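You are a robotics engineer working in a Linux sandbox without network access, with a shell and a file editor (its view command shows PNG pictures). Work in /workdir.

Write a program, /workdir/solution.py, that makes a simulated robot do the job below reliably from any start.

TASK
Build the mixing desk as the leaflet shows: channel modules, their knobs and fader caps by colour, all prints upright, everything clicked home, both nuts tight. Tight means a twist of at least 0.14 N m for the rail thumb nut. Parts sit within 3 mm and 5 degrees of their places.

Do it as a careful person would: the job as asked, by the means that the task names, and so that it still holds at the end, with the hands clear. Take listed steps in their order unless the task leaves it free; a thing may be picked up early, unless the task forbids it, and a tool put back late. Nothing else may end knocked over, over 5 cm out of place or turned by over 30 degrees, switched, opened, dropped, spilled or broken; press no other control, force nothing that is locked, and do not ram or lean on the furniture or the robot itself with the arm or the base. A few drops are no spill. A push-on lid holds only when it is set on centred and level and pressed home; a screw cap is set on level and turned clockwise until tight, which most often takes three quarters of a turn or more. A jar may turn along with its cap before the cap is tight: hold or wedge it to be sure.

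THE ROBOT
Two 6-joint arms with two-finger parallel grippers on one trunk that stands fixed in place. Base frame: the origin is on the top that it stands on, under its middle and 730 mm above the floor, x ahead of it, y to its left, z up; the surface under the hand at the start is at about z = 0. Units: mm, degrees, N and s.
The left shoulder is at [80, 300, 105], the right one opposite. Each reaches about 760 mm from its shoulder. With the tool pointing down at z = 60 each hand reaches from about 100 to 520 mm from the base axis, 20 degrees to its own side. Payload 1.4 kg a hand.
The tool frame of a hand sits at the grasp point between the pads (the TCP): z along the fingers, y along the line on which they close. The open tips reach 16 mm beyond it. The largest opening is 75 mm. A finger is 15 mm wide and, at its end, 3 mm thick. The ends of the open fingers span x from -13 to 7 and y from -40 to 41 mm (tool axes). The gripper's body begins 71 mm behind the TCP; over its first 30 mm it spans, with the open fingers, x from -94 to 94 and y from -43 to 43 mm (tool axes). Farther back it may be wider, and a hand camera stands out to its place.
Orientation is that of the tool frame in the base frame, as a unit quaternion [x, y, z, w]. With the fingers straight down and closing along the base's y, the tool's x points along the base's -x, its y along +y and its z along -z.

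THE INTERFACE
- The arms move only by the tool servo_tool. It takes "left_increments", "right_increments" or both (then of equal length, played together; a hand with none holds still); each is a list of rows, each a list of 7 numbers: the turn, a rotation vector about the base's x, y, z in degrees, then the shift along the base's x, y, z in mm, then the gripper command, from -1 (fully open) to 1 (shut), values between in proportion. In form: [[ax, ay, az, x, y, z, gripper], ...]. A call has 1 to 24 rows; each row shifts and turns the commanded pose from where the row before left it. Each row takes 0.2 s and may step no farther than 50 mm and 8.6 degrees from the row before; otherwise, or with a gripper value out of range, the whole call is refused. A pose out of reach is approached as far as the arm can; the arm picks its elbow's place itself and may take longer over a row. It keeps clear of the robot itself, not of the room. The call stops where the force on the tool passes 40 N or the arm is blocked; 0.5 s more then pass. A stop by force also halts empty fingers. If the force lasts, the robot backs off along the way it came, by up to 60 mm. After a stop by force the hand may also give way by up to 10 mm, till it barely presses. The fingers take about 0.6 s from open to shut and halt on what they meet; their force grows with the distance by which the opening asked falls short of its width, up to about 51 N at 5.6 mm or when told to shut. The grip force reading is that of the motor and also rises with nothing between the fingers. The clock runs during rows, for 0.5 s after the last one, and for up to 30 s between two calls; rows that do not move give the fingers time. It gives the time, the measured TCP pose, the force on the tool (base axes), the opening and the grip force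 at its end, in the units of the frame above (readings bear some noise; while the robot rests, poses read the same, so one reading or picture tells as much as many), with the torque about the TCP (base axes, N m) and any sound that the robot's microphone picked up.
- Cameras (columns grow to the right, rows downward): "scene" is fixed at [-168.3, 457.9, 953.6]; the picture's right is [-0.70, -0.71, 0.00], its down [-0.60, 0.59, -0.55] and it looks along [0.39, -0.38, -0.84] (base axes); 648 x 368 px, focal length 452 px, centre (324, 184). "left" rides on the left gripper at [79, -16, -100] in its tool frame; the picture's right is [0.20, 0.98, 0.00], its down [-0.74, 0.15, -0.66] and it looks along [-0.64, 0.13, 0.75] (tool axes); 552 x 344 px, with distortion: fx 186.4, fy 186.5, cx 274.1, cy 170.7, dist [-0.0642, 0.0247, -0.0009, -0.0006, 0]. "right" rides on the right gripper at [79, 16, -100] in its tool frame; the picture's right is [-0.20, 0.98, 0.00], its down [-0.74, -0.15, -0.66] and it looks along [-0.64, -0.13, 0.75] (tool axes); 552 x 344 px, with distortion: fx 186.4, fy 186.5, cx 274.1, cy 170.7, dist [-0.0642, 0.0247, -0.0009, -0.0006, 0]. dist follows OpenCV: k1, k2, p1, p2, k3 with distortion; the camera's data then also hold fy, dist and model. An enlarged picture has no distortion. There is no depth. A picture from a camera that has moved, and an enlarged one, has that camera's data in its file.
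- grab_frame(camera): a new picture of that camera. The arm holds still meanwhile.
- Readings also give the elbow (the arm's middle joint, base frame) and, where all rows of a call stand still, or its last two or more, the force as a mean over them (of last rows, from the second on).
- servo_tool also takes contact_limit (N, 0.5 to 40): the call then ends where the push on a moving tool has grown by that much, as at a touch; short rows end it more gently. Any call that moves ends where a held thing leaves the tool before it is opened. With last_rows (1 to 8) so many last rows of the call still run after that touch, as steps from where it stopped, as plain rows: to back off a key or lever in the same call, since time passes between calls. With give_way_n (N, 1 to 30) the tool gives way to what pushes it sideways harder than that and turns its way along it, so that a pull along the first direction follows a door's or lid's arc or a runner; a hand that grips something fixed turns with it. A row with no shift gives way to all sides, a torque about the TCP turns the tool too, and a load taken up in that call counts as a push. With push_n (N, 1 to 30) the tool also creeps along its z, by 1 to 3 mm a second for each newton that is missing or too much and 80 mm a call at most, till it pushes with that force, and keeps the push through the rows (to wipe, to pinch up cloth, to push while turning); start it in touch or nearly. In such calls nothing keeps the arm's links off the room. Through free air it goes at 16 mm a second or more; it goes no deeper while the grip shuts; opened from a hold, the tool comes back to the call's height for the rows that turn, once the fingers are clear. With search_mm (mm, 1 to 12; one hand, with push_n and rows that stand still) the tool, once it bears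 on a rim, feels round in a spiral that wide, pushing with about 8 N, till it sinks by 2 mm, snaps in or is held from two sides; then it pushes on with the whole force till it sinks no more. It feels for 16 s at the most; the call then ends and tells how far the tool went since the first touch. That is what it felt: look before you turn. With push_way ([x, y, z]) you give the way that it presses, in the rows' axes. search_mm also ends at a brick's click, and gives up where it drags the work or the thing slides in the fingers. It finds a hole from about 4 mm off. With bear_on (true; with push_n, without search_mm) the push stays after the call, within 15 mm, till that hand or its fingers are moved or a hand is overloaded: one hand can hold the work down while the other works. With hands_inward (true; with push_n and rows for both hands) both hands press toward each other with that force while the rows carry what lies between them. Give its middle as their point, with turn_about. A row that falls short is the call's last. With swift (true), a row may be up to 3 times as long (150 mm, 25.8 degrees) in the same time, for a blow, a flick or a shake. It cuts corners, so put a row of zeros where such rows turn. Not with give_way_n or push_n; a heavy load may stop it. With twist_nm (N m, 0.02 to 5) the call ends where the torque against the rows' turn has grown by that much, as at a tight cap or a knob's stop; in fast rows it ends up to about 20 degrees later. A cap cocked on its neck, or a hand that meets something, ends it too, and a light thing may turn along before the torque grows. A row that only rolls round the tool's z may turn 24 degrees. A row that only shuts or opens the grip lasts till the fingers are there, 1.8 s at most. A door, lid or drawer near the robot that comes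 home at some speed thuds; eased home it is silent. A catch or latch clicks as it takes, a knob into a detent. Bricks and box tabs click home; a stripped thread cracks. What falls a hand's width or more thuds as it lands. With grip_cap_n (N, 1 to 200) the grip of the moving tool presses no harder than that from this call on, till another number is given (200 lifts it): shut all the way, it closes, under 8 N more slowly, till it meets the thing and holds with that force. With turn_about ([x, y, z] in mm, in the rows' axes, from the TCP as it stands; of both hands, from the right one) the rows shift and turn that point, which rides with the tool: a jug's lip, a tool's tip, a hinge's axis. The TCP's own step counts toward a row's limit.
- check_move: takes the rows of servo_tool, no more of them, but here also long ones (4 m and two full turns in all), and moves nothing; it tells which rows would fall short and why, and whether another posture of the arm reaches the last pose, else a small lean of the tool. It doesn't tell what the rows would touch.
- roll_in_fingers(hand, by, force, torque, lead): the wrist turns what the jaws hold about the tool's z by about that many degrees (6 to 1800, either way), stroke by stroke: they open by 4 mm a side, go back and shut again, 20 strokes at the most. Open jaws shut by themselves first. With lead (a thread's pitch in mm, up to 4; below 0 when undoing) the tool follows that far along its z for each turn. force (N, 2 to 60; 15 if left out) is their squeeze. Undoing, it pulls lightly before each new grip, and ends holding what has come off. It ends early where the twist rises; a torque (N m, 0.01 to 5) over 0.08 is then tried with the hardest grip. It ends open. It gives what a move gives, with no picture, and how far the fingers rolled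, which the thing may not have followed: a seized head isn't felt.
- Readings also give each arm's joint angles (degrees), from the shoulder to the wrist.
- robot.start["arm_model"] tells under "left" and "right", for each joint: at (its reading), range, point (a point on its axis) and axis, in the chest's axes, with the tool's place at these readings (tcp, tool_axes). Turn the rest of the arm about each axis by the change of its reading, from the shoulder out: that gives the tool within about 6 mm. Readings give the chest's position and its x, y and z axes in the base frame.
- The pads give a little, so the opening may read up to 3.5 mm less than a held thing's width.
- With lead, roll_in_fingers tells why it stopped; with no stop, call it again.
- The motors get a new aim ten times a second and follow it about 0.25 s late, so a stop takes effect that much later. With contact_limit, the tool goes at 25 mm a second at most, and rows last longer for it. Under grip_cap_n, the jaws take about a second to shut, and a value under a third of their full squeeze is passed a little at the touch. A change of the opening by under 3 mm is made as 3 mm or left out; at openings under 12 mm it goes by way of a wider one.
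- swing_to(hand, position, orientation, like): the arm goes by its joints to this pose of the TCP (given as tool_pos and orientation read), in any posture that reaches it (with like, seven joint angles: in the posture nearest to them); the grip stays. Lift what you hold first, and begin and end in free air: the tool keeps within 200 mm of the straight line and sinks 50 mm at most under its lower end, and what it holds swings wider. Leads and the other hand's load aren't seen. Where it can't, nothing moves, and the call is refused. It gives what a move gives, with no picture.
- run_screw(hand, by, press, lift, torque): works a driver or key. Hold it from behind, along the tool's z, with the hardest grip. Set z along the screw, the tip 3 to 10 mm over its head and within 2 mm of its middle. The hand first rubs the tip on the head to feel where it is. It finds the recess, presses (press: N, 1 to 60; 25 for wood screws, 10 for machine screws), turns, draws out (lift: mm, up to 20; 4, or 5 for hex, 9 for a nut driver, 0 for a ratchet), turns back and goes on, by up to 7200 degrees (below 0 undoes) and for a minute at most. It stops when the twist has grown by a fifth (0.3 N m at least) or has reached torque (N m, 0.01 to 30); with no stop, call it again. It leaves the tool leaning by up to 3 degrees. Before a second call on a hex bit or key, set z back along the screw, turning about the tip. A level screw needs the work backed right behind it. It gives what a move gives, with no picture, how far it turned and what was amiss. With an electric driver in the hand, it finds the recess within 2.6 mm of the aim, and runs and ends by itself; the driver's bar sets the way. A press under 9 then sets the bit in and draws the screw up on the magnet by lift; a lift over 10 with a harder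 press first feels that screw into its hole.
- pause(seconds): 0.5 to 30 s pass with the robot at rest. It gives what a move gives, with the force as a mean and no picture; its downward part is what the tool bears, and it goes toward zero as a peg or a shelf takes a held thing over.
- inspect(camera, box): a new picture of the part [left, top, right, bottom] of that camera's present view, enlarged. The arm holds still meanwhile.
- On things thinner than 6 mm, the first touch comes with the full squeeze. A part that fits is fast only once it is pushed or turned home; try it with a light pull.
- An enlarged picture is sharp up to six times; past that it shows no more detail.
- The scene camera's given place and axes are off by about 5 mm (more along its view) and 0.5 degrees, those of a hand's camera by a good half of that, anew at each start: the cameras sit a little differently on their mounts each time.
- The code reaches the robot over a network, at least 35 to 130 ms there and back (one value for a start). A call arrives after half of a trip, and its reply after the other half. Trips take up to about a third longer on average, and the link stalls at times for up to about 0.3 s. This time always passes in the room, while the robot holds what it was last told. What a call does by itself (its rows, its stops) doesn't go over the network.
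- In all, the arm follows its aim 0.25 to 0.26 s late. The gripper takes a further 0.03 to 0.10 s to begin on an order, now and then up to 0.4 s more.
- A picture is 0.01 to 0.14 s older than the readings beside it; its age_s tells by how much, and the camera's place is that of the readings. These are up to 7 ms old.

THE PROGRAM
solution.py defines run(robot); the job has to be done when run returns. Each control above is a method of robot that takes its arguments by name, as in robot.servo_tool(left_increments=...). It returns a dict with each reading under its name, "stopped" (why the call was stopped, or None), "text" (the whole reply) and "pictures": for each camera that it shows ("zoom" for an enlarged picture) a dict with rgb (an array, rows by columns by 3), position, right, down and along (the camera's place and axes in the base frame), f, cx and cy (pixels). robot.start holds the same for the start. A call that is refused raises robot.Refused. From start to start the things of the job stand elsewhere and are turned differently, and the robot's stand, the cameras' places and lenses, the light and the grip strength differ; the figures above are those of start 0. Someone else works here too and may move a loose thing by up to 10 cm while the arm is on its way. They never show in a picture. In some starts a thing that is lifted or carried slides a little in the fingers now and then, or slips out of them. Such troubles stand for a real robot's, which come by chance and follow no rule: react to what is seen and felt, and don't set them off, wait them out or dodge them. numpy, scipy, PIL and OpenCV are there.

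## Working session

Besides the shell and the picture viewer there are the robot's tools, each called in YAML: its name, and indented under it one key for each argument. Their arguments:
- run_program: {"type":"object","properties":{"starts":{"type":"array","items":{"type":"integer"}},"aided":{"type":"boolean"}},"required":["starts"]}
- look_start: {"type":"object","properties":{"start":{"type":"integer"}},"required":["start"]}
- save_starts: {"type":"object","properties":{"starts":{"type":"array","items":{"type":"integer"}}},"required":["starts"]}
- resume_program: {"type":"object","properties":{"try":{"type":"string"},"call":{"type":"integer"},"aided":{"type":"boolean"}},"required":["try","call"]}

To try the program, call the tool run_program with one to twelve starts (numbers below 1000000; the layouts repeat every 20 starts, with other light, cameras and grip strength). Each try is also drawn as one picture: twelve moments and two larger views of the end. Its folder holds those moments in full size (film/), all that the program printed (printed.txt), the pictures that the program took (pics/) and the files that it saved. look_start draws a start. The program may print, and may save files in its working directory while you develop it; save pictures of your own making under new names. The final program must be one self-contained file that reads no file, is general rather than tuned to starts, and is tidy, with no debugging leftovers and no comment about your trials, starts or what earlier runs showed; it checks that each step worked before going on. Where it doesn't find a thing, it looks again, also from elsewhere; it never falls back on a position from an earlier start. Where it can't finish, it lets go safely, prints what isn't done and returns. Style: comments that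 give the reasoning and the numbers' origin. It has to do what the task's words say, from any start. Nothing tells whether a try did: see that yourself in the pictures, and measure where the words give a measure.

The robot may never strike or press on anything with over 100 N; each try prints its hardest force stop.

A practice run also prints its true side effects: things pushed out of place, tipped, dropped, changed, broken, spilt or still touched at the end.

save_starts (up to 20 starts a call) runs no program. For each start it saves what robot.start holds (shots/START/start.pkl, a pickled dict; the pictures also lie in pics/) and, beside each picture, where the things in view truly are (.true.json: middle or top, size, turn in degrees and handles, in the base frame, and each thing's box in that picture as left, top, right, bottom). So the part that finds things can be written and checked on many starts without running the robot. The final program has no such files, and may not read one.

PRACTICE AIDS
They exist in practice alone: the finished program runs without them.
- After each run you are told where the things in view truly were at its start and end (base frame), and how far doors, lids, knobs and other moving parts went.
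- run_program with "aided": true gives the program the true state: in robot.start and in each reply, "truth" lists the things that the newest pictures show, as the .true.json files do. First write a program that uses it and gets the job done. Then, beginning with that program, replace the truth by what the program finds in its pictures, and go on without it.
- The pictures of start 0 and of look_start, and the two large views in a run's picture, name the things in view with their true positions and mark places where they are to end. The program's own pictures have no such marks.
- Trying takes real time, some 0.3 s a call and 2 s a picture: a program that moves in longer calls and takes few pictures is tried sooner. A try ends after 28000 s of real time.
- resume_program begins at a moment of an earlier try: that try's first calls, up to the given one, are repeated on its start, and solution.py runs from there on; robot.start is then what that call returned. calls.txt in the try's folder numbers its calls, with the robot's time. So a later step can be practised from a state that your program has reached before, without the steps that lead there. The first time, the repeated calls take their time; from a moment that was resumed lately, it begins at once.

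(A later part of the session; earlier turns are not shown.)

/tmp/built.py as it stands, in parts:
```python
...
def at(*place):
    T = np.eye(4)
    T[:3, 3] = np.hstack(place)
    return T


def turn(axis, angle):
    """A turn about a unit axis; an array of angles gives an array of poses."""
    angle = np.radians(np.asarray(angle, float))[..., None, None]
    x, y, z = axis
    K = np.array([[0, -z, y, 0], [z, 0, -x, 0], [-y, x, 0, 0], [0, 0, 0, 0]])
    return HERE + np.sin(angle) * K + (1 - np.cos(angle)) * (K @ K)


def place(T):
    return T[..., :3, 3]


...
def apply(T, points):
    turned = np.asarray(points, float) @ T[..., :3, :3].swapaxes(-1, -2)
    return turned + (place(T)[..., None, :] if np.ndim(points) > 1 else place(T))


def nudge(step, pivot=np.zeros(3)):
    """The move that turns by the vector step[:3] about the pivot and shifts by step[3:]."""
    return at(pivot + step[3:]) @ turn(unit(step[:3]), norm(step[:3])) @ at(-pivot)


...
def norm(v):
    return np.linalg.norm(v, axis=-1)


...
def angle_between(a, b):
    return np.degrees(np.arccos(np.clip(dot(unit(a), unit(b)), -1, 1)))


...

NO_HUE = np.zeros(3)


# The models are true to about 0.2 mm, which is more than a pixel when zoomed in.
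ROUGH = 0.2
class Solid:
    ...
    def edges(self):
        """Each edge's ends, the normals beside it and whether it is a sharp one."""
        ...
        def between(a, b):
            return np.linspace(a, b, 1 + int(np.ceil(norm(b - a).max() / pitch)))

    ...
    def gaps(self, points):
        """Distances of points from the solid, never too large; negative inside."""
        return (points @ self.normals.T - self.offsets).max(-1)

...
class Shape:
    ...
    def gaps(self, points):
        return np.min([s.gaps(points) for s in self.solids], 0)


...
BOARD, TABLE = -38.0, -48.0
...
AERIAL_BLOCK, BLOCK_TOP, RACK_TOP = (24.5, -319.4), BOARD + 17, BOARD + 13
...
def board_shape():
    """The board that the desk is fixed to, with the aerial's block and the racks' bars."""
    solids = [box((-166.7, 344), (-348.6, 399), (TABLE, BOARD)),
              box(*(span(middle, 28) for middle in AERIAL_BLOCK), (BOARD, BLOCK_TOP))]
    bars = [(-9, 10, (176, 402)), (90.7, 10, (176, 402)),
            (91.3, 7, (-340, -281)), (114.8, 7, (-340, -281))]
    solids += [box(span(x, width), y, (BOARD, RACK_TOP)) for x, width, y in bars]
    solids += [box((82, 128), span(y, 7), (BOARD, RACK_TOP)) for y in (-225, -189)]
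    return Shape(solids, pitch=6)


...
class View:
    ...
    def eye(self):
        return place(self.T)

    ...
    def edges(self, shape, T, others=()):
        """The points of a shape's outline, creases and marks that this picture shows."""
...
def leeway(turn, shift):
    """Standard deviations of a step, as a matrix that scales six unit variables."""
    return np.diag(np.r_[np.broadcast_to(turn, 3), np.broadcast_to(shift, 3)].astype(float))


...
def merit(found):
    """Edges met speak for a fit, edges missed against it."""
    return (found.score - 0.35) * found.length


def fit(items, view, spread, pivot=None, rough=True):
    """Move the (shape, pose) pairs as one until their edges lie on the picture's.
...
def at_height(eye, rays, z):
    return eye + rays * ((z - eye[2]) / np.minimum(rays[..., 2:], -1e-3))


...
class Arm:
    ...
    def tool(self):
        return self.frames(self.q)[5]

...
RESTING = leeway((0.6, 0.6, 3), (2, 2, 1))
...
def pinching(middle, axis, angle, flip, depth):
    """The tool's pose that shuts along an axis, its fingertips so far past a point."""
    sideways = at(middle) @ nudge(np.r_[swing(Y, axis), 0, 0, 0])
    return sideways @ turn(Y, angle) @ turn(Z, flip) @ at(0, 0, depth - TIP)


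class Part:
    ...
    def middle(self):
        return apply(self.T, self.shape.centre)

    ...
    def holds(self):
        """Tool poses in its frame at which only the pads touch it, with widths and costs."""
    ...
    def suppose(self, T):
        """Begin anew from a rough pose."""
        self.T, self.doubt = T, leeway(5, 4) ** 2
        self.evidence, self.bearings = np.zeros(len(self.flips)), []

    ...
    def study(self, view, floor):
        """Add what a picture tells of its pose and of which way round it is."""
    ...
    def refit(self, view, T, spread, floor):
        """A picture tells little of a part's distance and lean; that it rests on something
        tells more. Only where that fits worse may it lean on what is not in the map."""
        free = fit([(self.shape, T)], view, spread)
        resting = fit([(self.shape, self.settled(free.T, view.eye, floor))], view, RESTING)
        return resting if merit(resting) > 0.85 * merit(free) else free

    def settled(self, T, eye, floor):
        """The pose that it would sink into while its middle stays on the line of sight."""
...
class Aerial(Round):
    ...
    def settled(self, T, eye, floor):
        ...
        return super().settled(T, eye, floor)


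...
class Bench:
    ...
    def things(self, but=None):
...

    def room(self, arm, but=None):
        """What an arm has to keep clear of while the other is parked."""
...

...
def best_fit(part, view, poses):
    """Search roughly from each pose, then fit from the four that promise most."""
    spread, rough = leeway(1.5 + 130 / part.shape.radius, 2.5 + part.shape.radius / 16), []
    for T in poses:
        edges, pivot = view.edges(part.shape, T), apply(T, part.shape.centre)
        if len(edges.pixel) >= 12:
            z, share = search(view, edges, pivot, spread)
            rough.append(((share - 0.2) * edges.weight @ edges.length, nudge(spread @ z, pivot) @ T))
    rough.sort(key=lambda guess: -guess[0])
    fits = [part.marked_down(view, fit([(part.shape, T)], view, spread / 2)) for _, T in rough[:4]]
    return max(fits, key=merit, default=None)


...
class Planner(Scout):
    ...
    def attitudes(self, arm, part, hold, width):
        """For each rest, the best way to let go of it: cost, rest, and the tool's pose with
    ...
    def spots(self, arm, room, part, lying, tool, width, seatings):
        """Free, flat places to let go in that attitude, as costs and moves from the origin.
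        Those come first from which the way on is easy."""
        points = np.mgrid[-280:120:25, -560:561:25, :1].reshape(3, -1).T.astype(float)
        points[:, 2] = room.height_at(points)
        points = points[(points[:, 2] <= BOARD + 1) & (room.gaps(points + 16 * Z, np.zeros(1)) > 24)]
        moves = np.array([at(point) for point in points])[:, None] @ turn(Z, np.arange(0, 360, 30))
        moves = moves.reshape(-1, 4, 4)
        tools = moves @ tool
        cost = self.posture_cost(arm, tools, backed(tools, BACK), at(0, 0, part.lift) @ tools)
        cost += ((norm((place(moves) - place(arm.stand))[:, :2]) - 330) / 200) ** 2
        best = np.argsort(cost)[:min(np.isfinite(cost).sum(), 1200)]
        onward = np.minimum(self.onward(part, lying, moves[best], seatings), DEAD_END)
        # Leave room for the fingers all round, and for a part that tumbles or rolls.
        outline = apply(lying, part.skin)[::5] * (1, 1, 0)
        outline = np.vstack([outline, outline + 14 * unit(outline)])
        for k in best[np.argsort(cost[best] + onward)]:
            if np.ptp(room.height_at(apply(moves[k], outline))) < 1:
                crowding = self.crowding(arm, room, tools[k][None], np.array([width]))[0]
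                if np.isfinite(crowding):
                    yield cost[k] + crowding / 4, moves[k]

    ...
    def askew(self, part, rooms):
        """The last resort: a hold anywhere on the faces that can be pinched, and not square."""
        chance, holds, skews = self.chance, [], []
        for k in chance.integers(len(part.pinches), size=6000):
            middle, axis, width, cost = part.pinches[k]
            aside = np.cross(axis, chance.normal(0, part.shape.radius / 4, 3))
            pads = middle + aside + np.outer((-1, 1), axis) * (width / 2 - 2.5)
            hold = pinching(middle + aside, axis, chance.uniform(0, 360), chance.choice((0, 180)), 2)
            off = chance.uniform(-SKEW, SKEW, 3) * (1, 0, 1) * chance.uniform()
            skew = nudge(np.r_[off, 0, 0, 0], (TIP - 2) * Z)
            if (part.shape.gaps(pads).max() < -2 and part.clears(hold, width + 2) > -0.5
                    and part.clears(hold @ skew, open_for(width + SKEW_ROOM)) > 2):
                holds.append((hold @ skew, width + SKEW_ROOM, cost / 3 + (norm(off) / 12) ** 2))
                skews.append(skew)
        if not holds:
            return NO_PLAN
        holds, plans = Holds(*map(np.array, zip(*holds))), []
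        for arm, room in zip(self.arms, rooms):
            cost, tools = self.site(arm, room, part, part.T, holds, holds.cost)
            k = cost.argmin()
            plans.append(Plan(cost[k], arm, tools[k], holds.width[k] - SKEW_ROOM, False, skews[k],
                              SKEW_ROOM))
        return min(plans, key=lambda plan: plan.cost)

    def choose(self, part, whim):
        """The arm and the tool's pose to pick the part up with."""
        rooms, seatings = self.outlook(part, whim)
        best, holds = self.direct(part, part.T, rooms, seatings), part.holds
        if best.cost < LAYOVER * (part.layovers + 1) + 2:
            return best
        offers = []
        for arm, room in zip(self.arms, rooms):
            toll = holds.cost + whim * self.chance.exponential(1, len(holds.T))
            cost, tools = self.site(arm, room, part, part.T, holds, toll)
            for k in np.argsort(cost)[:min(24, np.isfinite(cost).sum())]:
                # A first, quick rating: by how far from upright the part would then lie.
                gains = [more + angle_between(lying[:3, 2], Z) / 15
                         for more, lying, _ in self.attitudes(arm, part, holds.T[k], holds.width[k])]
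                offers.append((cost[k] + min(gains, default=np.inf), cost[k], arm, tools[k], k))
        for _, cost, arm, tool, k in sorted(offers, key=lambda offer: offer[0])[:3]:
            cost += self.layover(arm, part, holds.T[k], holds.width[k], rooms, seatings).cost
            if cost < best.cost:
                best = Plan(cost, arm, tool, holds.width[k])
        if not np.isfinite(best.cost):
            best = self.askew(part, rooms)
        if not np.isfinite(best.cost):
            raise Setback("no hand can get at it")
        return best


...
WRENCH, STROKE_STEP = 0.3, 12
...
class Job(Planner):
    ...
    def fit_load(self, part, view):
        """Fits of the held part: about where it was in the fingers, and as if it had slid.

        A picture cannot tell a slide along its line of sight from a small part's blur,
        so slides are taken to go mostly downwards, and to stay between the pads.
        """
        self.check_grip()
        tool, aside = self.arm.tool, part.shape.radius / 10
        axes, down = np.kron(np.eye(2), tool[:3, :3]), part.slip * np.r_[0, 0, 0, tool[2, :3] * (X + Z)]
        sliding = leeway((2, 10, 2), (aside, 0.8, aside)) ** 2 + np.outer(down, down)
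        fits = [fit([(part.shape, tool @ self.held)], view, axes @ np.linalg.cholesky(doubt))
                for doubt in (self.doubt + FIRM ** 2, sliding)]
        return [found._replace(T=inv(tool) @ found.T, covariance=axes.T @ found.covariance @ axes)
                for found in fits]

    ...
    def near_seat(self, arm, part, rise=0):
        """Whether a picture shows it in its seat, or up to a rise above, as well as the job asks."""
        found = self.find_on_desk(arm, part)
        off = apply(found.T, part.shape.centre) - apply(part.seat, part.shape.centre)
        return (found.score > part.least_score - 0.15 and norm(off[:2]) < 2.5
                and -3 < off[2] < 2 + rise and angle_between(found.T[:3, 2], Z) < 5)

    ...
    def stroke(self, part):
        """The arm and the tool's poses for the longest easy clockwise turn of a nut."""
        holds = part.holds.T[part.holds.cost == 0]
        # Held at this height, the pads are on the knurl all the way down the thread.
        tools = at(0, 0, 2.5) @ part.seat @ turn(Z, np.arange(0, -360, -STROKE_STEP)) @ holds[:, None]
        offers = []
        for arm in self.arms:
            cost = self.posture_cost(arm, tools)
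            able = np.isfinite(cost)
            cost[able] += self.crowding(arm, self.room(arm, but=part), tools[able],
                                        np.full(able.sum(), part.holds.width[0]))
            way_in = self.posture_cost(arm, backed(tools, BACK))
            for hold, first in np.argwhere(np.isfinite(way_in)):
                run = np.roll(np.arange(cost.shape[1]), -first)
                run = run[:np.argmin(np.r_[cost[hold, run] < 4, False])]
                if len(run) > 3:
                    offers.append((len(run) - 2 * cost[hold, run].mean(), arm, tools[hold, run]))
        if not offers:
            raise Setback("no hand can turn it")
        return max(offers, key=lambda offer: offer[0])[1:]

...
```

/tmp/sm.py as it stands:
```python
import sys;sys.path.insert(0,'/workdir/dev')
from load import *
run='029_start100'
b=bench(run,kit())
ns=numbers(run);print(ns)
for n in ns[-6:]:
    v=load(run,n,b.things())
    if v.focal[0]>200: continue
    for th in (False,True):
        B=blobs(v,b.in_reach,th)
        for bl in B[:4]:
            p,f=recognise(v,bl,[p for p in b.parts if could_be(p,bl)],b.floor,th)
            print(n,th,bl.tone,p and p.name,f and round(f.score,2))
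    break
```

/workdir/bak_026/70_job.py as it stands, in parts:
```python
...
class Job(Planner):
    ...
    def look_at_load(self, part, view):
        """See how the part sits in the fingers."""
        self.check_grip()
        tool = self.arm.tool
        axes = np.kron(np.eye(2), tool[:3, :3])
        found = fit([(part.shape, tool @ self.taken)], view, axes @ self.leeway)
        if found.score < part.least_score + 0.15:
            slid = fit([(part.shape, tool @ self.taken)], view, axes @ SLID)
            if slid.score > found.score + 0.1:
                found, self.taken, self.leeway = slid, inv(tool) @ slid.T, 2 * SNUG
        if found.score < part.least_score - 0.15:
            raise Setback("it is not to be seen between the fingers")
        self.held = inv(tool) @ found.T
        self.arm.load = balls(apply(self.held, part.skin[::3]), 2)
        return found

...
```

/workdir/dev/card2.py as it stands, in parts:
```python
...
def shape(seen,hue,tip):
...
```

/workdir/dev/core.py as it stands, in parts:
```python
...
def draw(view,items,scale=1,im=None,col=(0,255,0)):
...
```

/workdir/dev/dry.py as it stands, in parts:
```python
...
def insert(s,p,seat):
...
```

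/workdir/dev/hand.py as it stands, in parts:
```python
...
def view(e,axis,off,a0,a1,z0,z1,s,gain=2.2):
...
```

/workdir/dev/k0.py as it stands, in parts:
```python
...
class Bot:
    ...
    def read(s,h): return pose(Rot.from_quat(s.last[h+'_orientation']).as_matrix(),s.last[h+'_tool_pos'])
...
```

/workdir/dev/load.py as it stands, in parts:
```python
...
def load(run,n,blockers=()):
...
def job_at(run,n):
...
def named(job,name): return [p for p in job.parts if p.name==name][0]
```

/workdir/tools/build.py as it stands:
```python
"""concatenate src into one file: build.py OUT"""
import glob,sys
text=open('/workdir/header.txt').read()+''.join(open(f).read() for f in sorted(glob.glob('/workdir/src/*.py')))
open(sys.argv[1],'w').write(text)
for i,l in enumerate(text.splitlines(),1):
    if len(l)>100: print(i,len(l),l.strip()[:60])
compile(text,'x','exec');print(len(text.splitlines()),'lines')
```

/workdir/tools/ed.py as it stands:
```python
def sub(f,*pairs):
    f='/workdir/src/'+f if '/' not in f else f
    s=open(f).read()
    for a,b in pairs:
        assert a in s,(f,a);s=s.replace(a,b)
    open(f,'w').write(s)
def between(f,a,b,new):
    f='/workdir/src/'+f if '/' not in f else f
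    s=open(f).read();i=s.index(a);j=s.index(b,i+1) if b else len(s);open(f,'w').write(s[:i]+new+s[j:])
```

```bash
cd /workdir && PYTHONPATH=tools python - <<'E'
from ed import *
sub('55_blobs.py',("""            rough.append(((share - 0.2) * edges.weight @ edges.length, nudge(spread @ z, pivot) @ T))
""","""            promise = (share - 0.2) * edges.weight @ edges.length
            rough.append((promise, nudge(spread @ z, pivot) @ T))
"""))
sub('60_planner.py',("""        points = points[(points[:, 2] <= BOARD + 1) & (room.gaps(points + 16 * Z, np.zeros(1)) > 24)]
""","""        free = room.gaps(points + 16 * Z, np.zeros(1)) > 24
        points = points[free & (points[:, 2] <= BOARD + 1)]
"""),("""            hold = pinching(middle + aside, axis, chance.uniform(0, 360), chance.choice((0, 180)), 2)
""","""            angle, flip = chance.uniform(0, 360), chance.choice((0, 180))
            hold = pinching(middle + aside, axis, angle, flip, 2)
"""),("""                gains = [more + angle_between(lying[:3, 2], Z) / 15
                         for more, lying, _ in self.attitudes(arm, part, holds.T[k], holds.width[k])]
""","""                ways = self.attitudes(arm, part, holds.T[k], holds.width[k])
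                gains = [more + angle_between(lying[:3, 2], Z) / 15 for more, lying, _ in ways]
"""))
sub('70_job.py',("""        axes, down = np.kron(np.eye(2), tool[:3, :3]), part.slip * np.r_[0, 0, 0, tool[2, :3] * (X + Z)]
""","""        axes = np.kron(np.eye(2), tool[:3, :3])
        down = part.slip * np.r_[0, 0, 0, tool[2, :3] * (X + Z)]
"""),('''"""Whether a picture shows it in its seat, or up to a rise above, as well as the job asks."""''','''"""Whether a picture shows it in its seat as the job asks, or up to a rise above it."""'''),
("""        tools = at(0, 0, 2.5) @ part.seat @ turn(Z, np.arange(0, -360, -STROKE_STEP)) @ holds[:, None]
""","""        turns = turn(Z, np.arange(0, -360, -STROKE_STEP))
        tools = at(0, 0, 2.5) @ part.seat @ turns @ holds[:, None]
"""))
sub('20_shapes.py',('"""The board that the desk is fixed to, with the aerial\'s block and the racks\' bars."""','"""The board that the desk stands on, with the aerial\'s block and the racks\' bars."""'))
sub('10_geometry.py',("""NO_HUE = np.zeros(3)


# The models""","""NO_HUE = np.zeros(3)
# The models"""))
E
python tools/build.py /tmp/built.py; cat dev/whole.py; cat dev/tracer.py | head -120; python /tmp/sm.py
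```

```text
2527 lines
import sys;sys.path.insert(0,'/workdir/dev')
from tracer import *
def run(robot): trial(robot)
"""dev layer: log what the job does"""
from hook import *
def wrap(cls,name,after=None,before=None):
    f=getattr(cls,name)
    def g(s,*a,**k):
        if before: before(s,*a,**k)
        r=f(s,*a,**k)
        if after: after(s,r,*a,**k)
        return r
    setattr(cls,name,g)
def tilt(T): return round(float(angle_between(T[:3,2],Z)),1)
def htilt(T): return None if T is None else round(float(angle_between(T[:3,2],-Z)))
r1=lambda x:np.round(x,1)
wrap(Part,'study',lambda s,r,v,f:log('study',s.name,getattr(v,'n',0),r,r1(s.middle),'tilt',tilt(s.T),'ev',s.evidence.round()))
wrap(Planner,'choose',lambda s,r,p,w:log('choose',p.name,r.arm.name,'cost',r1(r.cost),'lean',htilt(r.tool),'w',r1(r.width),'hold',r1(place(inv(p.T)@r.tool)),htilt(inv(p.T)@r.tool)))
def _fl(s,r,p,v):
    c=apply(s.held,p.shape.centre);s._v=v
    log('  load',v.n,f'f{v.focal[0]:.0f} {r[0].score:.2f} {r[0].length:.0f}',r1(step_of(r[0].T@inv(s.held),c)),f'| {r[1].score:.2f} {r[1].length:.0f}',r1(step_of(r[1].T@inv(s.held),c)) if r[1].score>r[0].score+.05 else '',s.arm.opening)
    pickle.dump(('load',v.n,p.name,s.held,s.doubt,s.arm.tool),LOADS);LOADS.flush()
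LOADS=open('loads.pkl','ab')
wrap(Job,'fit_load',_fl)
_lal=Job.look_at_load
def lal(s,p):
    h=s.held;_lal(s,p);st=step_of(s.held@inv(h),apply(h,p.shape.centre))
    if norm(st[3:])>2.5 or norm(st[:3])>6: log('  SLID',p.name,r1(st),'up',r1(s.arm.tool[2,:3]))
Job.look_at_load=lal
wrap(Job,'look_at_desk',lambda s,r,a,v:log('  desk',v.n,f'{r.score:.2f} {r.length:.0f}',r1(step_of(r.T,place(a.tool)))))
TRUE={'battery':'plug-in battery pack','meter':'level meter module','phones knob':'headphone level knob','aerial':'stub aerial','rail':'module clamp rail'}
def true_name(p): return TRUE.get(p.name) or p.name.replace(' knob',' channel knob').replace(' module',' channel module')
START=int(os.getcwd().split('start')[-1]) if 'start' in os.getcwd() else 0
def _loc(s,T,p):
    tr=[t for t in getattr(s._v,'truth',None) or [] if t['name']==true_name(p)];err=''
    if tr:
        mid=(p.shape.corners.min(0)+p.shape.corners.max(0))/2
        err='err '+str(r1(apply(T,mid)-apply(inv(desk_true(START)),tr[0]['centre'])))+f" t{tr[0]['tilt']}"
    log('  at',r1(place(T)-place(p.seat)),'tilt',r1(swing(Z,T[:3,2])[:2]),'yaw %.1f'%((rotvec(T@inv(p.seat))[2]+90)%180-90) if len(p.feet)>1 else '','F',s.arm.force.round(),err)
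wrap(Job,'locate',_loc)
def rows(name):
    f=getattr(Job,name)
    def g(s,*a,**k):
        rows=[];arm=s.arm;play=arm.play;t0=place(arm.tool)
        def p(*a,**k): play(*a,**k);rows.append(f'{(place(arm.tool)-t0)[2]:.1f}:{arm.force[2]:.0f}')
        arm.play=p
        try: f(s,*a,**k)
        finally:
            del arm.play
            if rows: log('  '+name,s.clicked,*rows,'side',r1(place(arm.tool)-t0)[:2],'F',arm.force[:2].round())
    setattr(Job,name,g)
for name in ('touch','press','draw_out'): rows(name)
_cd=Bench.check_desk
def cd(s):
    d=s.desk;_cd(s);log('CHECK desk',r1(step_of(s.desk@inv(d),place(d))))
Bench.check_desk=cd
wrap(Job,'seat',before=lambda s,p,t:log('SEAT',p.name,'lean',htilt(t),'q',s.arm.joints(t).round()))
wrap(Job,'seat',lambda s,r,p,t:p.push and log('HOME',p.name,'click'))
wrap(Job,'put_down',before=lambda s,p,t:log('PUT',p.name,'lean',htilt(t),'at',r1(place(t@s.held)),'tilt',tilt(t@s.held)))
wrap(Job,'find_on_desk',lambda s,r,a,p:log('  on desk',p.name,f'{r.score:.2f}',r1(place(r.T)-place(p.seat)),'tilt',tilt(r.T)))
wrap(Job,'near_seat',lambda s,r,a,p,*k:log('HOME',p.name,r))
wrap(Job,'stroke',lambda s,r,p:log('STROKE',r[0].name,len(r[1]),'lean',htilt(r[1][0])))
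wrap(Job,'wind',lambda s,r,a,p:log('  wind',r,'step',np.argmin(norm(p-a.q)),len(p),'T',a.torque[2],'F',r1(a.force),'open',a.opening))
_ti=Job.tighten
def ti(s,p):
    _ti(s,p)
    if p.name=='right nut' and RECHECK:
        l=[x for x in s.parts if x.name=='left nut'][0];log('RECHECK');
        with contextlib.suppress(Setback): _ti(s,l)
        l.done=l.seated=True
RECHECK=False
Job.tighten=ti
def _go(s,p,w):
    s.arms[0].play([s.arms[0].aim],rest=0);snapshot(s,p.name)
wrap(Job,'fit_part',before=_go)
def _print(*a): log('PRINT',*a);print(*[str(x)[:110] for x in a])
core.print=_print
def snapshot(job,tag):
    d=dict(n=Proxy.n,arms=[{k:v for k,v in a.__dict__.items() if k not in('robot',)} for a in job.arms],parts=[{k:getattr(p,k) for k in('T','doubt','evidence','seated','done','last_seen','bearings','layovers','seat','likely')} for p in job.parts],
           job={k:getattr(job,k) for k in('width','doubt','held','clicks','lifted','desk')},arm=job.arm and job.arm.name)
    os.makedirs('s',exist_ok=True);pickle.dump(d,open(f's/{Proxy.n:04d}.pkl','wb'));log('snapshot',Proxy.n,tag)
def restore(robot,path):
    d=pickle.load(open(path,'rb'));start=robot.start
    class Rb: Refused=robot.Refused
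    Rb.start=pickle.load(open(f"/workdir/shots/{int(path.split('start')[1].split('/')[0])%20}/start.pkl",'rb'))
    job=Job(Rb);px=Proxy(robot);Proxy.n=d['n']
    for a,x in zip(job.arms,d['arms']): a.__dict__.update(x);a.robot=px
    for p,x in zip(job.parts,d['parts']): p.__dict__.update(x)
    job.__dict__.update(d['job']);job.arm=d['arm'] and job.arms[d['arm']=='right'];job.furnish();return job

wrap(Scout,'survey',before=lambda s,w,c,*a:log('SURVEY',len(w),w[0].name,r1(c)))
wrap(Scout,'clashes',lambda s,r,p:r and log('clash',p.name))
class Cap_(BaseException): pass
def trial(robot,cap=5000,goes=8,job=None):
    """whole job, but parts that keep failing are skipped and the real time is capped"""
    def check(s,*a,**k):
        if time.time()-T0>cap and not s.arm: raise Cap_()
    wrap(Bench,'go',before=check);wrap(Job,'fit_part',before=check)
    whole=Job.assemble;core.GOES=goes
    fp=Job.fit_part
    def guarded(s,*a):
        try: return fp(s,*a)
        except Setback: raise
        except Exception as e:
            import traceback;log('BUG',traceback.format_exc());raise Setback('BUG '+repr(e))
    Job.fit_part=guarded
    def assemble(s):
        while True:
            try: return whole(s)
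            except Setback as e:
                p=[p for p in s.parts if not p.done][0];_print('SKIP',p.name);p.done=True
                for o in s.parts:
                    if isinstance(p,Module) and o.tone==p.tone or isinstance(p,Rail) and isinstance(o,Nut): o.done=True
    Job.assemble=assemble
    try: core.run(Proxy(robot)) if job is None else job.assemble()
    except Cap_: _print('TIME CAP')
[4, 8, 11, 13, 16, 18, 20, 23, 25, 29, 32, 34, 36, 38, 40, 42, 44, 46, 47]
46 False yellow None None
46 False green green knob 0.63
46 False blue blue knob 0.72
46 False None None None
46 True yellow None None
46 True yellow None None
46 True green None None
46 True green green knob 0.63
```

```bash
cd /workdir && cat dev/load.py; cat dev/dry.py | head -60; grep -n "aerial" runs/030_start136/log.txt | head -40
```

```text
from core import *
def numbers(run): return sorted(int(os.path.basename(f)[:4]) for f in glob.glob(f'/workdir/runs/{run}/v/*.pkl'))
def load(run,n,blockers=()):
    d=pickle.load(open(f'/workdir/runs/{run}/v/{n:04d}.pkl','rb'))
    if 'png' in d: im=cv2.imdecode(d['png'],1)
    else: im=cv2.imread([x for x in sorted(glob.glob(f'/workdir/runs/{run}/pics/*.png')) if '/000_' not in x][numbers(run).index(n)])
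    p=dict(d['pic'],rgb=im[...,::-1]);v=View(p,d['T'],[*blockers,(UPPER_ARM,d['frames'][1]),(hand_shape(round(d['opening']+1)),d['frames'][5])]);v.rgb/=d.get('cast',1);v.d=d;v.n=n;v.picture=p;return v
def bench(run,parts=()):
    s=int(run.split('start')[1])
    class Rb: start=pickle.load(open(f'/workdir/shots/{s%20}/start.pkl','rb'))
    b=Planner(Rb,list(parts))
    for n in numbers(run):
        d=pickle.load(open(f'/workdir/runs/{run}/v/{n:04d}.pkl','rb'));a=b.arms[d['arm']=='right'];a.errors,a.stand,a.mount=d['errors'],d['stand'],d['mount'];a.cast=d.get('cast',np.ones(3))
    b.furnish();return b
def show_blobs(v,B,sc=1):
    im=draw(v,[],sc)
    for bl in B:
        u=v.project(bl.middle)*sc;r=bl.radius*v.focal[0]/((bl.middle-v.eye)@v.T[:3,2])*sc
        cv2.circle(im,u.astype(int),int(r),{'red':(0,0,255),'green':(0,255,0),'blue':(255,0,0),'yellow':(0,255,255),'orange':(0,128,255),None:(255,0,255)}[bl.tone],1)
    return im
def job_at(run,n):
    d=pickle.load(open(f'/workdir/runs/{run}/s/{n:04d}.pkl','rb'))
    class Rb: Refused=KeyError;start=pickle.load(open(f"/workdir/shots/{int(run.split('start')[1])%20}/start.pkl",'rb'))
    job=Job(Rb)
    for a,x in zip(job.arms,d['arms']): a.__dict__.update(x)
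    for p,x in zip(job.parts,d['parts']): p.__dict__.update(x)
    job.__dict__.update(d['job']);job.arm=d['arm'] and job.arms[d['arm']=='right'];job.furnish();return job
def named(job,name): return [p for p in job.parts if p.name==name][0]
"""dry.py RUN.. : plan the whole job from the first snapshot, with a perfect robot"""
import sys;sys.path.insert(0,'/workdir/dev')
import core
from load import *
from cmp import first
OUT=[];STAT={}
def say(*a): OUT.append(' '.join(map(str,a)))
def htilt(T): return round(float(angle_between(T[:3,2],-Z)))
def play(s,path,rest=1,**k): s.q=s.aim=np.array(path[-1]);s.opening=max(s.span,20)
Arm.play=play;Arm.look=lambda *a,**k:None
Scout.inspect=lambda s,a,p:True
Scout.confirm=lambda *a,**k:None
def find(s,p):
    if p.T is None: p.T=p.was
Scout.find=find
Job.check_grip=lambda s:None
def lal(s,p): s.arm.load=balls(apply(s.held,p.skin[::3]),2);s.arm.opening=s.width
Job.look_at_load=lal
def seen(s,arm,part):
    fr=arm.frames(arm.q);v=View(arm.lens,arm.camera(arm.q),[(UPPER_ARM,fr[1]),(hand_shape(round(s.width+1)),fr[5]),*[(p.shape,p.T) for p in s.parts if p.seated],(part.shape,arm.tool@s.held)])
    e=v.edges(DESK,HERE);return int(e.weight@e.length)
def insert(s,p,seat):
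    s.arm.glide(at(0,0,p.entry+3)@seat@inv(s.held));say(f'S{htilt(s.arm.tool)}',f'v{seen(s,s.arm,p)}' if p.name in('battery','aerial','meter') else '');s.arm.glide(seat@inv(s.held));s.arm.clicks+=bool(p.push)
Job.insert=insert;Job.near_seat=lambda *a,**k:True;Job.press=lambda *a,**k:False;Job.touch=lambda *a,**k:None;Arm.relax=lambda s:None;Bench.check_desk=lambda s:None
def forget(p,nearby=False):
    if p.T is None: return
    T=p.T;up=T[2,:3];R=max((r@s for r in p.rests[not p.stands:] for s in p.same),key=lambda R:R[2,:3]@up)
    c=apply(T,p.shape.centre);Q=nudge(np.r_[swing(T[:3,:3]@R[2,:3],Z),0,0,0])@at(-place(T))@T
    p.was=p.lying(Q,np.r_[c[:2],JOB.floor.height_at(c)]) if p.moved else T;p.moved=False;p.T=None
Part.forget=forget;Part.moved=False
_pd=Job.put_down
def pd(s,p,t): say('PUT',int(angle_between((t@s.held)[:3,2],Z)));p.moved=True;_pd(s,p,t)
Job.put_down=pd
def tighten(s,p):
    arm,tools=s.stroke(p);arm.span=open_for(22);s.go(arm,arm.joints(backed(tools[0],BACK)));p.T=p.seat;p.done=True;say(f'str{len(tools)}')
Job.tighten=tighten
_ch=Planner.choose
def ch(s,p,w):
    r=_ch(s,p,w);say(f'{r.arm.name[0].upper()}{r.cost:.1f}/{htilt(r.tool)}');return r
Planner.choose=ch
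core.print=lambda *a:say('!'+str(a[0]).split(': ',1)[-1])
def tidy(job,run):
    """stand-ins for what the survey missed"""
    from cmp import key
    s=int(run.split('start')[1]);TR=[(key(t['name']),apply(inv(desk_true(s)),np.array(t['centre'],float)),t) for t in truth(s)]
    for p in job.parts:
        if p.holder is not None: p.T=p.holder
        c=[t for t in TR if t[0]==p.name or t[0]=='nut' and 'nut' in p.name]
        if p.name=='rail':
            _,m,t=c[0];R=turn(Z,t['yaw']-90)
            if t['tilt']>80: R=R@turn(Y,90)
            elif t['tilt']>2: R=R@turn(X,t['tilt']*np.sign((R[:3,1])[0]))
            p.T=at(m)@R@at(-p.shape.centre)
        if p.T is None:
            c=[t for t in c if all(o.T is None or norm(o.middle-t[1])>12 for o in job.parts)]
            m=c[0][1] if c else np.array([-40,-290,0.]) if 'master' in p.name else np.array([-185,-313,0.]) if 'knob' in p.name else np.array([147,-402,0.])
            p.T=p.lying(HERE if c or 'master' in p.name else turn(Y,90),np.r_[m[:2],job.floor.height_at(m)])
def dry(run,only=None):
    global JOB
    JOB=job=job_at(run,first(run)[0]);tidy(job,run);t0=time.time();res=[]
27:[  360 c142] study aerial 142 True [  27.8 -320.6   23.3] tilt 1.7 ev [97. 11.]
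34:[  391 c157] study aerial 157 True [  27.5 -321.4   23.4] tilt 0.7 ev [161. -32.]
611:[ 3408 c1095] snapshot 1095 aerial
612:[ 3408 c1095] choose aerial right cost 2.7 lean 29 w 12.1 hold [-4.2 -4.2 37.4] 30
613:[ 3416 c1097] study aerial 1097 True [  26.3 -316.6   24.8] tilt 0.6 ev [231.   1.]
615:[ 3432 c1102] SEAT aerial lean 28 q [43. 43. 55. 54. 13. 28.]
642:[ 3517 c1120] PRINT aerial: stopped in row 3 (right hand): the force on the tool passed its limit at 40 N (the readings are from after the stop); the commanded pose is now the measured one
```

```bash
cd /workdir && cat > /tmp/sm2.py <<'E'
import sys;sys.path.insert(0,'/workdir/dev')
from load import *
run='030_start136'
job=job_at(run,1095);p=named(job,'aerial');print(p.middle)
for n in (142,157,1097):
    p.suppose(p.holder@at(1,1,8))
    v=load(run,n,job.things(but=p));print(n,p.study(v,job.floor),p.middle.round(1),angle_between(p.T[:3,2],Z),p.evidence.round())
print(apply(p.holder,p.shape.centre))
E
python /tmp/sm2.py; cd /workdir/dev && sed -n 60,100p dry.py; timeout 500 python dry.py 0 | tail -30
```

```text
[  27.48 -321.44   23.35]
142 True [  25.3 -320.6   13.5] 0.904939785158353 [89. 14.]
157 True [  24.8 -321.4   18.3] 10.869540019764266 [112.  23.]
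1097 True [  25.9 -317.3   11.6] 0.5471611417820517 [82. 46.]
[  24.5 -319.4   12. ]
    JOB=job=job_at(run,first(run)[0]);tidy(job,run);t0=time.time();res=[]
    for p in job.parts:
        OUT.clear();t=time.time()
        if only and not any(o in p.name for o in only): p.T=p.seat;p.seated=p.done=True;job.furnish();continue
        job.parts,parts=job.parts,job.parts;hold=[q for q in parts if not q.done and q is not p]
        for q in hold: q.done=True
        try: job.assemble()
        except Setback as e: say('FAIL');p.T=p.seat;p.seated=p.done=True;job.arm=None;job.furnish();[setattr(a,'load',a.load[:0]) or play(a,[job.parking(a)]) for a in job.arms]
        for q in hold: q.done=False
        line=' '.join(OUT)
        if only or '!' in line or 'PUT' in line or ' v' in line or float(line.split('/')[0][1:])>4.5: res.append(f'   {p.name}: {line[:230]}'+(f' [{time.time()-t:.0f}s]' if time.time()-t>8 else ''))
    return '\n'.join([f'{run} {time.time()-t0:.0f}s',*res])
ALL=[os.path.basename(d) for r in('023','024','025') for d in sorted(glob.glob(f'/workdir/runs/{r}_*')) if glob.glob(d+'/s/*')]
if __name__=='__main__':
    import multiprocessing as mp,functools
    a=sys.argv[1:];only=a[1].split(',') if len(a)>1 else None
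    runs=ALL if a[0]=='all' else [r for r in ALL if r.split('start')[1] in a[0].split(',')]
    with mp.Pool(2) as P:
        for r in P.imap(functools.partial(dry,only=only),runs): print(r.replace('  ',' '),flush=True)
023_start0 26s
  yellow knob: R9.1/30 PUT 16 L0.0/0 S0 
  green knob: R7.9/47 S40 
  battery: R13.3/27 PUT 33 L2.8/38 S20 v294
  meter: R0.2/10 S10 v202
  aerial: R6.3/40 S40 v12
```

```bash
cd /workdir && cat > /tmp/sm2.py <<'E'
import sys;sys.path.insert(0,'/workdir/dev')
from load import *
import re
for run in sorted(os.path.basename(d) for d in glob.glob('/workdir/runs/030_*')):
    L=open(f'/workdir/runs/{run}/log.txt').read()
    ns=[int(x) for x in re.findall(r'study aerial (\d+)',L)][:3]
    sn=int(re.findall(r'snapshot (\d+) aerial',L)[0])
    first=int(re.findall(r'snapshot (\d+)',L)[0])
    job=job_at(run,first);p=named(job,'aerial')
    p.suppose(p.holder);out=[]
    for n in ns:
        v=load(run,n,job.things(but=p));ok=p.study(v,job.floor);out.append(f'{n} {ok} {(p.middle-apply(p.holder,p.shape.centre)).round(1)} t{angle_between(p.T[:3,2],Z):.1f}')
    print(run,*out,sep=' | ')
E
python /tmp/sm2.py
```

```text
030_start120 | 90 True [ 1.6 -0.7  0.3] t0.7 | 125 True [-2.4 -2.   0.6] t1.0 | 1156 True [-3.7  1.1 -1.3] t0.9
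030_start121 | 128 True [-3.5 -0.3  1.7] t2.4 | 138 True [ 0.3 -1.4  0.5] t0.8 | 881 True [-0.  -0.3 -0.7] t1.1
030_start122 | 107 True [-0.5  1.1  0. ] t1.3 | 149 True [-1.2 -1.7 -0.2] t1.1 | 1025 True [-4.3  1.  -3.4] t4.7
030_start125 | 106 True [-4.2 -0.2  0.7] t1.1 | 126 True [-0.5  2.   2.8] t3.1 | 862 True [-3.4  0.5 -1.2] t0.6
030_start127 | 58 True [-0.5  1.1 -0.1] t1.0 | 150 True [ 0.8 -2.6  0.5] t0.7 | 1004 True [ 0.2 -0.7  0.7] t0.5
030_start130 | 133 True [-0.7 -0.7  0.2] t1.4 | 148 True [-0.3 -0.2  1.4] t0.4 | 926 True [-0.7 -1.8  0.2] t1.2
030_start132 | 73 True [ 1.9 -1.3  6.5] t1.4 | 98 True [-1.6 -1.2 -0.5] t1.3 | 772 True [-2.1  2.5  1.8] t2.6
030_start134 | 94 True [-1.6 -1.5  0.6] t0.7 | 121 True [2.6 1.8 4.9] t3.5 | 978 True [-0.6  0.   1.4] t0.9
030_start135 | 116 True [-2.7  1.2 -0. ] t1.5 | 158 True [ 0.7 -0.9  1.1] t0.5 | 994 True [-1.  -2.2  0.1] t0.9
030_start136 | 142 True [ 1.8 -1.2  5.5] t1.3 | 157 True [-0.7 -2.1  0. ] t1.3 | 1097 True [-0.8 -0.8  0.4] t0.3
030_start137 | 69 True [-1.9  0.4  0.1] t1.4 | 119 True [-0.6  0.3  0.4] t1.1 | 1154 True [ 0.  -0.6 -1.8] t0.8
030_start139 | 70 True [-2.9  1.5  7.7] t1.7 | 102 True [-2.6  1.   7.7] t2.8 | 1171 True [ 0.1  1.9 11.5] t1.9
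```

```bash
cd /workdir && cat > /tmp/sm3.py <<'E'
import sys;sys.path.insert(0,'/workdir/dev')
from load import *
import re
run='030_start139'
L=open(f'/workdir/runs/{run}/log.txt').read()
first=int(re.findall(r'snapshot (\d+)',L)[0])
job=job_at(run,first);p=named(job,'aerial');p.suppose(p.holder);ims=[]
for n in (70,102,1171):
    v=load(run,n,job.things(but=p));T=p.T;p.study(v,job.floor)
    free=fit([(p.shape,p.T)],v,leeway(2,2));rest=fit([(p.shape,p.settled(free.T,v.eye,job.floor))],v,RESTING)
    print(n,free.score,merit(free),rest.score,merit(rest),place(rest.T)-place(p.holder),v.eye-p.middle)
    ims+=[draw(v,[(p.shape,free.T)],1),draw(v,[(p.shape,rest.T),(FURNITURE,HERE)],1)]
cv2.imwrite('/workdir/view/a.png',np.vstack([np.hstack(ims[i:i+2]) for i in (0,2,4)]))
E
python /tmp/sm3.py; grep -A25 "snapshot.*aerial" runs/030_start139/log.txt | cut -c1-200 | head -40
```

```text
70 0.8727998848099678 115.41966074959815 0.6924683998165414 76.42954212881152 [-0.43  0.9   1.73] [-82.23   7.7  225.09]
102 0.776076546674268 94.42455155701916 0.644165906519891 65.24083089816442 [-6.52  2.66  1.93] [106.98 -56.08 207.46]
1171 0.8596533192603377 108.74141349331147 0.7533296085457754 86.05581496187223 [-0.66  0.99  1.01] [ 11.28  15.1  186.03]
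[ 3415 c1169] snapshot 1169 aerial
[ 3416 c1169] choose aerial right cost 2.1 lean 19 w 12.1 hold [-1.1 -4.  38.3] 20
[ 3428 c1171] study aerial 1171 True [  24.6 -317.4   23.6] tilt 1.9 ev [285.  37.]
[ 3445 c1177]   load 1177 f360 0.71 170 [-0.7  1.  -0.3  0.8  0.8  1.5] | 0.79 171 [ 0.1  0.7  0.1 -3.6  0.1  9.6] 10.0
[ 3445 c1177] SEAT aerial lean 19 q [  56.   40.   64.   69.   19. -111.]
[ 3476 c1180]   load 1180 f292 0.78 173 [ 0.2  0.3 -0.1 -0.2 -0.2  0.3] | 0.83 169 [ 1.4 -1.2  0.5 -1.9 -0.5  4.4] 10.0
[ 3476 c1180]   desk 1180 0.71 1484 [ 0.3 -0.5 -0.6  0.6 -2.4  1.7]
[ 3476 c1180]   at [-1.5  1.2 24.1] tilt [-0.1  0.5]  F [-1. -1. -1.] 
[ 3485 c1182]   load 1182 f292 0.77 173 [ 0.2 -0.  -0.  -0.3 -0.2  0.3] | 0.84 169 [ 1.3 -1.6  0.6 -1.9 -0.4  4.6] 10.0
[ 3485 c1182]   desk 1182 0.70 1396 [ 0.2  0.1 -0.   0.3 -0.4 -0.2]
[ 3485 c1182]   at [-0.9  1.  19.5] tilt [-0.6 -0.3]  F [-1.  3.  6.] 
[ 3493 c1184]   load 1184 f292 0.68 171 [-0.2  0.2 -0.1 -0.3 -0.3  0.4] | 0.79 162 [ 0.2 -1.5  0.2 -7.3 -0.8 11.8] 10.0
[ 3495 c1185]   load 1185 f362 0.65 171 [-0.1  0.  -0.1 -0.4 -0.2  0.5] | 0.77 164 [ 1.7 -3.5  0.8 -2.2 -0.3  5.6] 10.0
[ 3495 c1185]   SLID aerial [ 1.7 -3.5  0.8 -2.2 -0.3  5.6] up [ 0.3 -0.  -0.9]
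[ 3496 c1185]   desk 1184 0.70 1376 [ 0.1  0.1  0.  -0.1 -0.5 -0.5]
[ 3496 c1185]   at [-1.4  2.5 13.3] tilt [2.5 2.4]  F [-3.  1.  8.] 
[ 3503 c1187]   load 1187 f306 0.77 165 [-0.1 -0.1  0.2 -0.2 -0.2 -0.1] | 0.78 167  10.0
[ 3504 c1187]   desk 1187 0.70 1244 [ 0.   0.1 -0.1  0.3 -0.1 -0.2]
[ 3504 c1187]   at [-1.   2.9 13.9] tilt [0.9 0.4]  F [-3. -0.  4.] 
[ 3511 c1189]   load 1189 f306 0.79 163 [ 0.  -0.3  0.2 -0.1 -0.1 -0.1] | 0.80 163  10.0
[ 3511 c1189]   desk 1189 0.70 1230 [ 0.   0.1 -0.   0.2 -0.3 -0.3]
[ 3511 c1189]   at [-0.4  2.8 14.5] tilt [0.7 0.1]  F [-2. -1.  2.] 
[ 3516 c1191]   load 1191 f306 0.79 164 [ 0.1 -0.2  0.1  0.  -0.1 -0.1] | 0.80 171  10.0
[ 3516 c1191]   desk 1191 0.71 1253 [-0.1  0.1 -0.1 -0.3  0.4 -0.1]
[ 3516 c1191]   at [ 0.4 -0.  14.7] tilt [0.2 0.2]  F [-0.  0.  0.] 
[ 3534 c1196]   touch False -1.4:3 -4.0:5 -5.0:6 -5.5:8 side [-0.  -0.2] F [-3.  3.]
```

View /workdir/view/a.png

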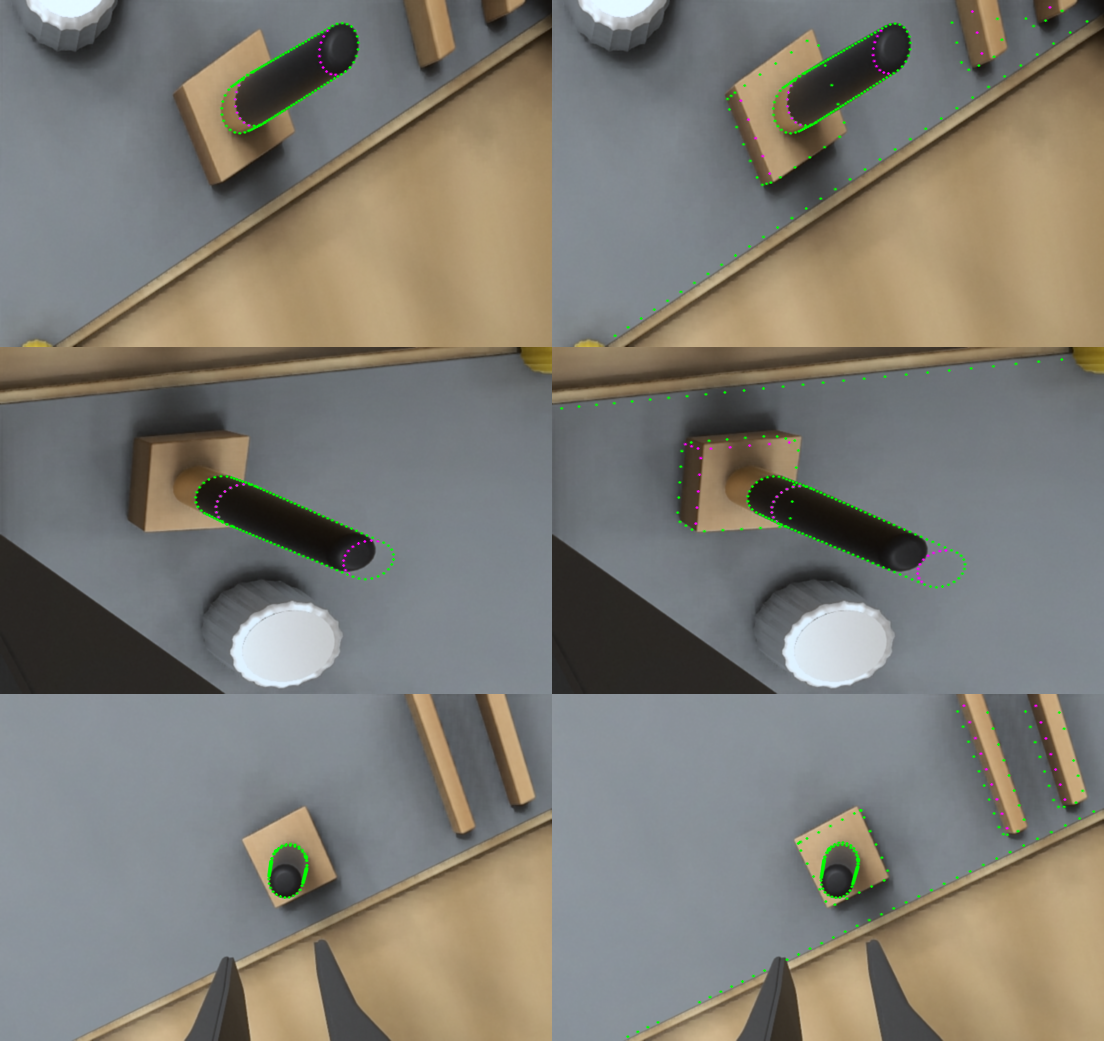

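```bash
cd /workdir && PYTHONPATH=tools python - <<'E'
from ed import *
between('45_parts.py','    def settled(self, T, eye, floor):\n        # The map does not have the hole','\n\nclass Cap','''    def refit(self, view, T, spread, floor):
        if norm((place(T) - place(self.holder))[:2]) > 12 or angle_between(T[:3, 2], Z) > 15:
            return super().refit(view, T, spread, floor)
        # In its block it stands upright at a known height, which its outline tells poorly.
        found, centre = fit([(self.shape, T)], view, spread), self.shape.centre
        middle = at_height(view.eye, apply(found.T, centre) - view.eye, BLOCK_TOP + centre[2])
        return found._replace(T=at(middle - centre))
''')
E
sed -n '/^class Aerial/,/^class Cap/p' src/45_parts.py; python tools/build.py /tmp/built.py; python /tmp/sm2.py
```

```text
class Aerial(Round):
    rests, stands, holder = turn(X, (0, 90)), False, at(AERIAL_BLOCK, BLOCK_TOP)
    pinches = [((0, 0, z), Y, 13.9 - z / 15, z / 60) for z in (27, 47, 62)]
    entry, feet, slip = PLUG_DEPTH, [(0, 0, -PLUG_DEPTH)], 7

    def refit(self, view, T, spread, floor):
        if norm((place(T) - place(self.holder))[:2]) > 12 or angle_between(T[:3, 2], Z) > 15:
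            return super().refit(view, T, spread, floor)
        # In its block it stands upright at a known height, which its outline tells poorly.
        found, centre = fit([(self.shape, T)], view, spread), self.shape.centre
        middle = at_height(view.eye, apply(found.T, centre) - view.eye, BLOCK_TOP + centre[2])
        return found._replace(T=at(middle - centre))


class Cap(Part):
2528 lines
030_start120 | 90 True [ 1.7 -0.8  0. ] t0.0 | 125 True [-3.2 -1.1  0. ] t0.0 | 1156 True [-6.1  1.2  0. ] t0.0
030_start121 | 128 True [-1.9 -0.8 -0. ] t0.0 | 138 True [-0.  -1.3  0. ] t0.0 | 881 True [-0.9 -0.5  0. ] t0.0
030_start122 | 107 True [-0.5  1.   0. ] t0.0 | 149 True [-1.2 -1.9  0. ] t0.0 | 1025 True [-1.1 -1.1  0. ] t0.0
030_start125 | 106 True [-3.9 -0.1  0. ] t0.0 | 126 True [-2.4  0.8  0. ] t0.0 | 862 True [-5.3 -0.8  0. ] t0.0
030_start127 | 58 True [-0.5  1.2  0. ] t0.0 | 150 True [ 0.8 -2.2  0. ] t0.0 | 1004 True [ 1.9 -2.8  0. ] t0.0
030_start130 | 133 True [-0.5 -0.9  0. ] t0.0 | 148 True [-0.8  0.5  0. ] t0.0 | 926 True [-0.7 -1.9  0. ] t0.0
030_start132 | 73 True [-0.2 -1.5  0. ] t0.0 | 98 True [-1.9 -1.2  0. ] t0.0 | 772 True [-0.3 -0.3  0. ] t0.0
030_start134 | 94 True [-1.4 -1.6  0. ] t0.0 | 121 True [-1.1 -1.1 -0. ] t0.0 | 978 True [-1.  -0.1  0. ] t0.0
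030_start135 | 116 True [-2.7  1.2 -0. ] t0.0 | 158 True [ 0.8 -0.1 -0. ] t0.0 | 994 True [-1.  -2.1  0. ] t0.0
030_start136 | 142 True [ 0.3 -1.2 -0. ] t0.0 | 157 True [-0.6 -2.1  0. ] t0.0 | 1097 True [-0.4 -0.2  0. ] t0.0
030_start137 | 69 True [-1.8  0.4  0. ] t0.0 | 119 True [-0.9  0.3  0. ] t0.0 | 1154 True [-3.5 -1.1  0. ] t0.0
030_start139 | 70 True [-0.1  1.3  0. ] t0.0 | 102 True [-0.2 -0.4  0. ] t0.0 | 1171 True [-0.6  1.  -0. ] t0.0
```

```bash
cd /workdir && PYTHONPATH=tools python - <<'E'
from ed import *
sub('45_parts.py',('''        return found._replace(T=at(middle - centre))
''','''        return found._replace(T=fit([(self.shape, at(middle - centre))], view, RESTING).T)
'''))
E
python tools/build.py /tmp/built.py; python /tmp/sm2.py
```

```text
2528 lines
030_start120 | 90 True [ 1.6 -0.7  0.3] t0.7 | 125 True [-2.4 -2.   0.6] t1.0 | 1156 True [-3.6  1.1 -1.3] t0.9
030_start121 | 128 True [-1.7 -1.  -0.2] t1.5 | 138 True [ 0.3 -1.4  0.5] t0.8 | 881 True [ 0.  -0.3 -0.7] t1.1
030_start122 | 107 True [-0.5  1.1  0. ] t1.3 | 149 True [-1.2 -1.7 -0.2] t1.1 | 1025 True [-1.  -1.1  1.8] t0.4
030_start125 | 106 True [-4.2 -0.2  0.7] t1.1 | 126 True [-2.6  0.6 -0.3] t1.3 | 862 True [-3.4  0.6 -1.2] t0.6
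030_start127 | 58 True [-0.5  1.1 -0.1] t1.0 | 150 True [ 0.8 -2.6  0.5] t0.7 | 1004 True [ 0.2 -0.7  0.7] t0.5
030_start130 | 133 True [-0.7 -0.7  0.2] t1.4 | 148 True [-0.3 -0.2  1.4] t0.4 | 926 True [-0.7 -1.8  0.2] t1.2
030_start132 | 73 True [ 0.4 -1.4  1.6] t0.9 | 98 True [-1.9 -1.2 -0.1] t1.3 | 772 True [ 0.1 -0.8 -0.3] t0.5
030_start134 | 94 True [-1.6 -1.5  0.6] t0.7 | 121 True [-0.9 -0.9  0.4] t1.3 | 978 True [-0.6  0.   1.3] t0.9
030_start135 | 116 True [-2.7  1.2 -0. ] t1.5 | 158 True [ 0.7 -0.9  1.1] t0.5 | 994 True [-1.  -2.2  0.1] t0.9
030_start136 | 142 True [ 0.8 -1.2  1.7] t0.9 | 157 True [-0.7 -2.1  0. ] t1.3 | 1097 True [-0.8 -0.8  0.4] t0.3
030_start137 | 69 True [-1.9  0.4  0.1] t1.4 | 119 True [-0.6  0.3  0.4] t1.1 | 1154 True [ 0.  -0.6 -1.8] t0.8
030_start139 | 70 True [-0.8  1.3  1.7] t0.9 | 102 True [ 0.4 -0.7  1.1] t0.9 | 1171 True [-0.5  1.4  1. ] t0.7
```

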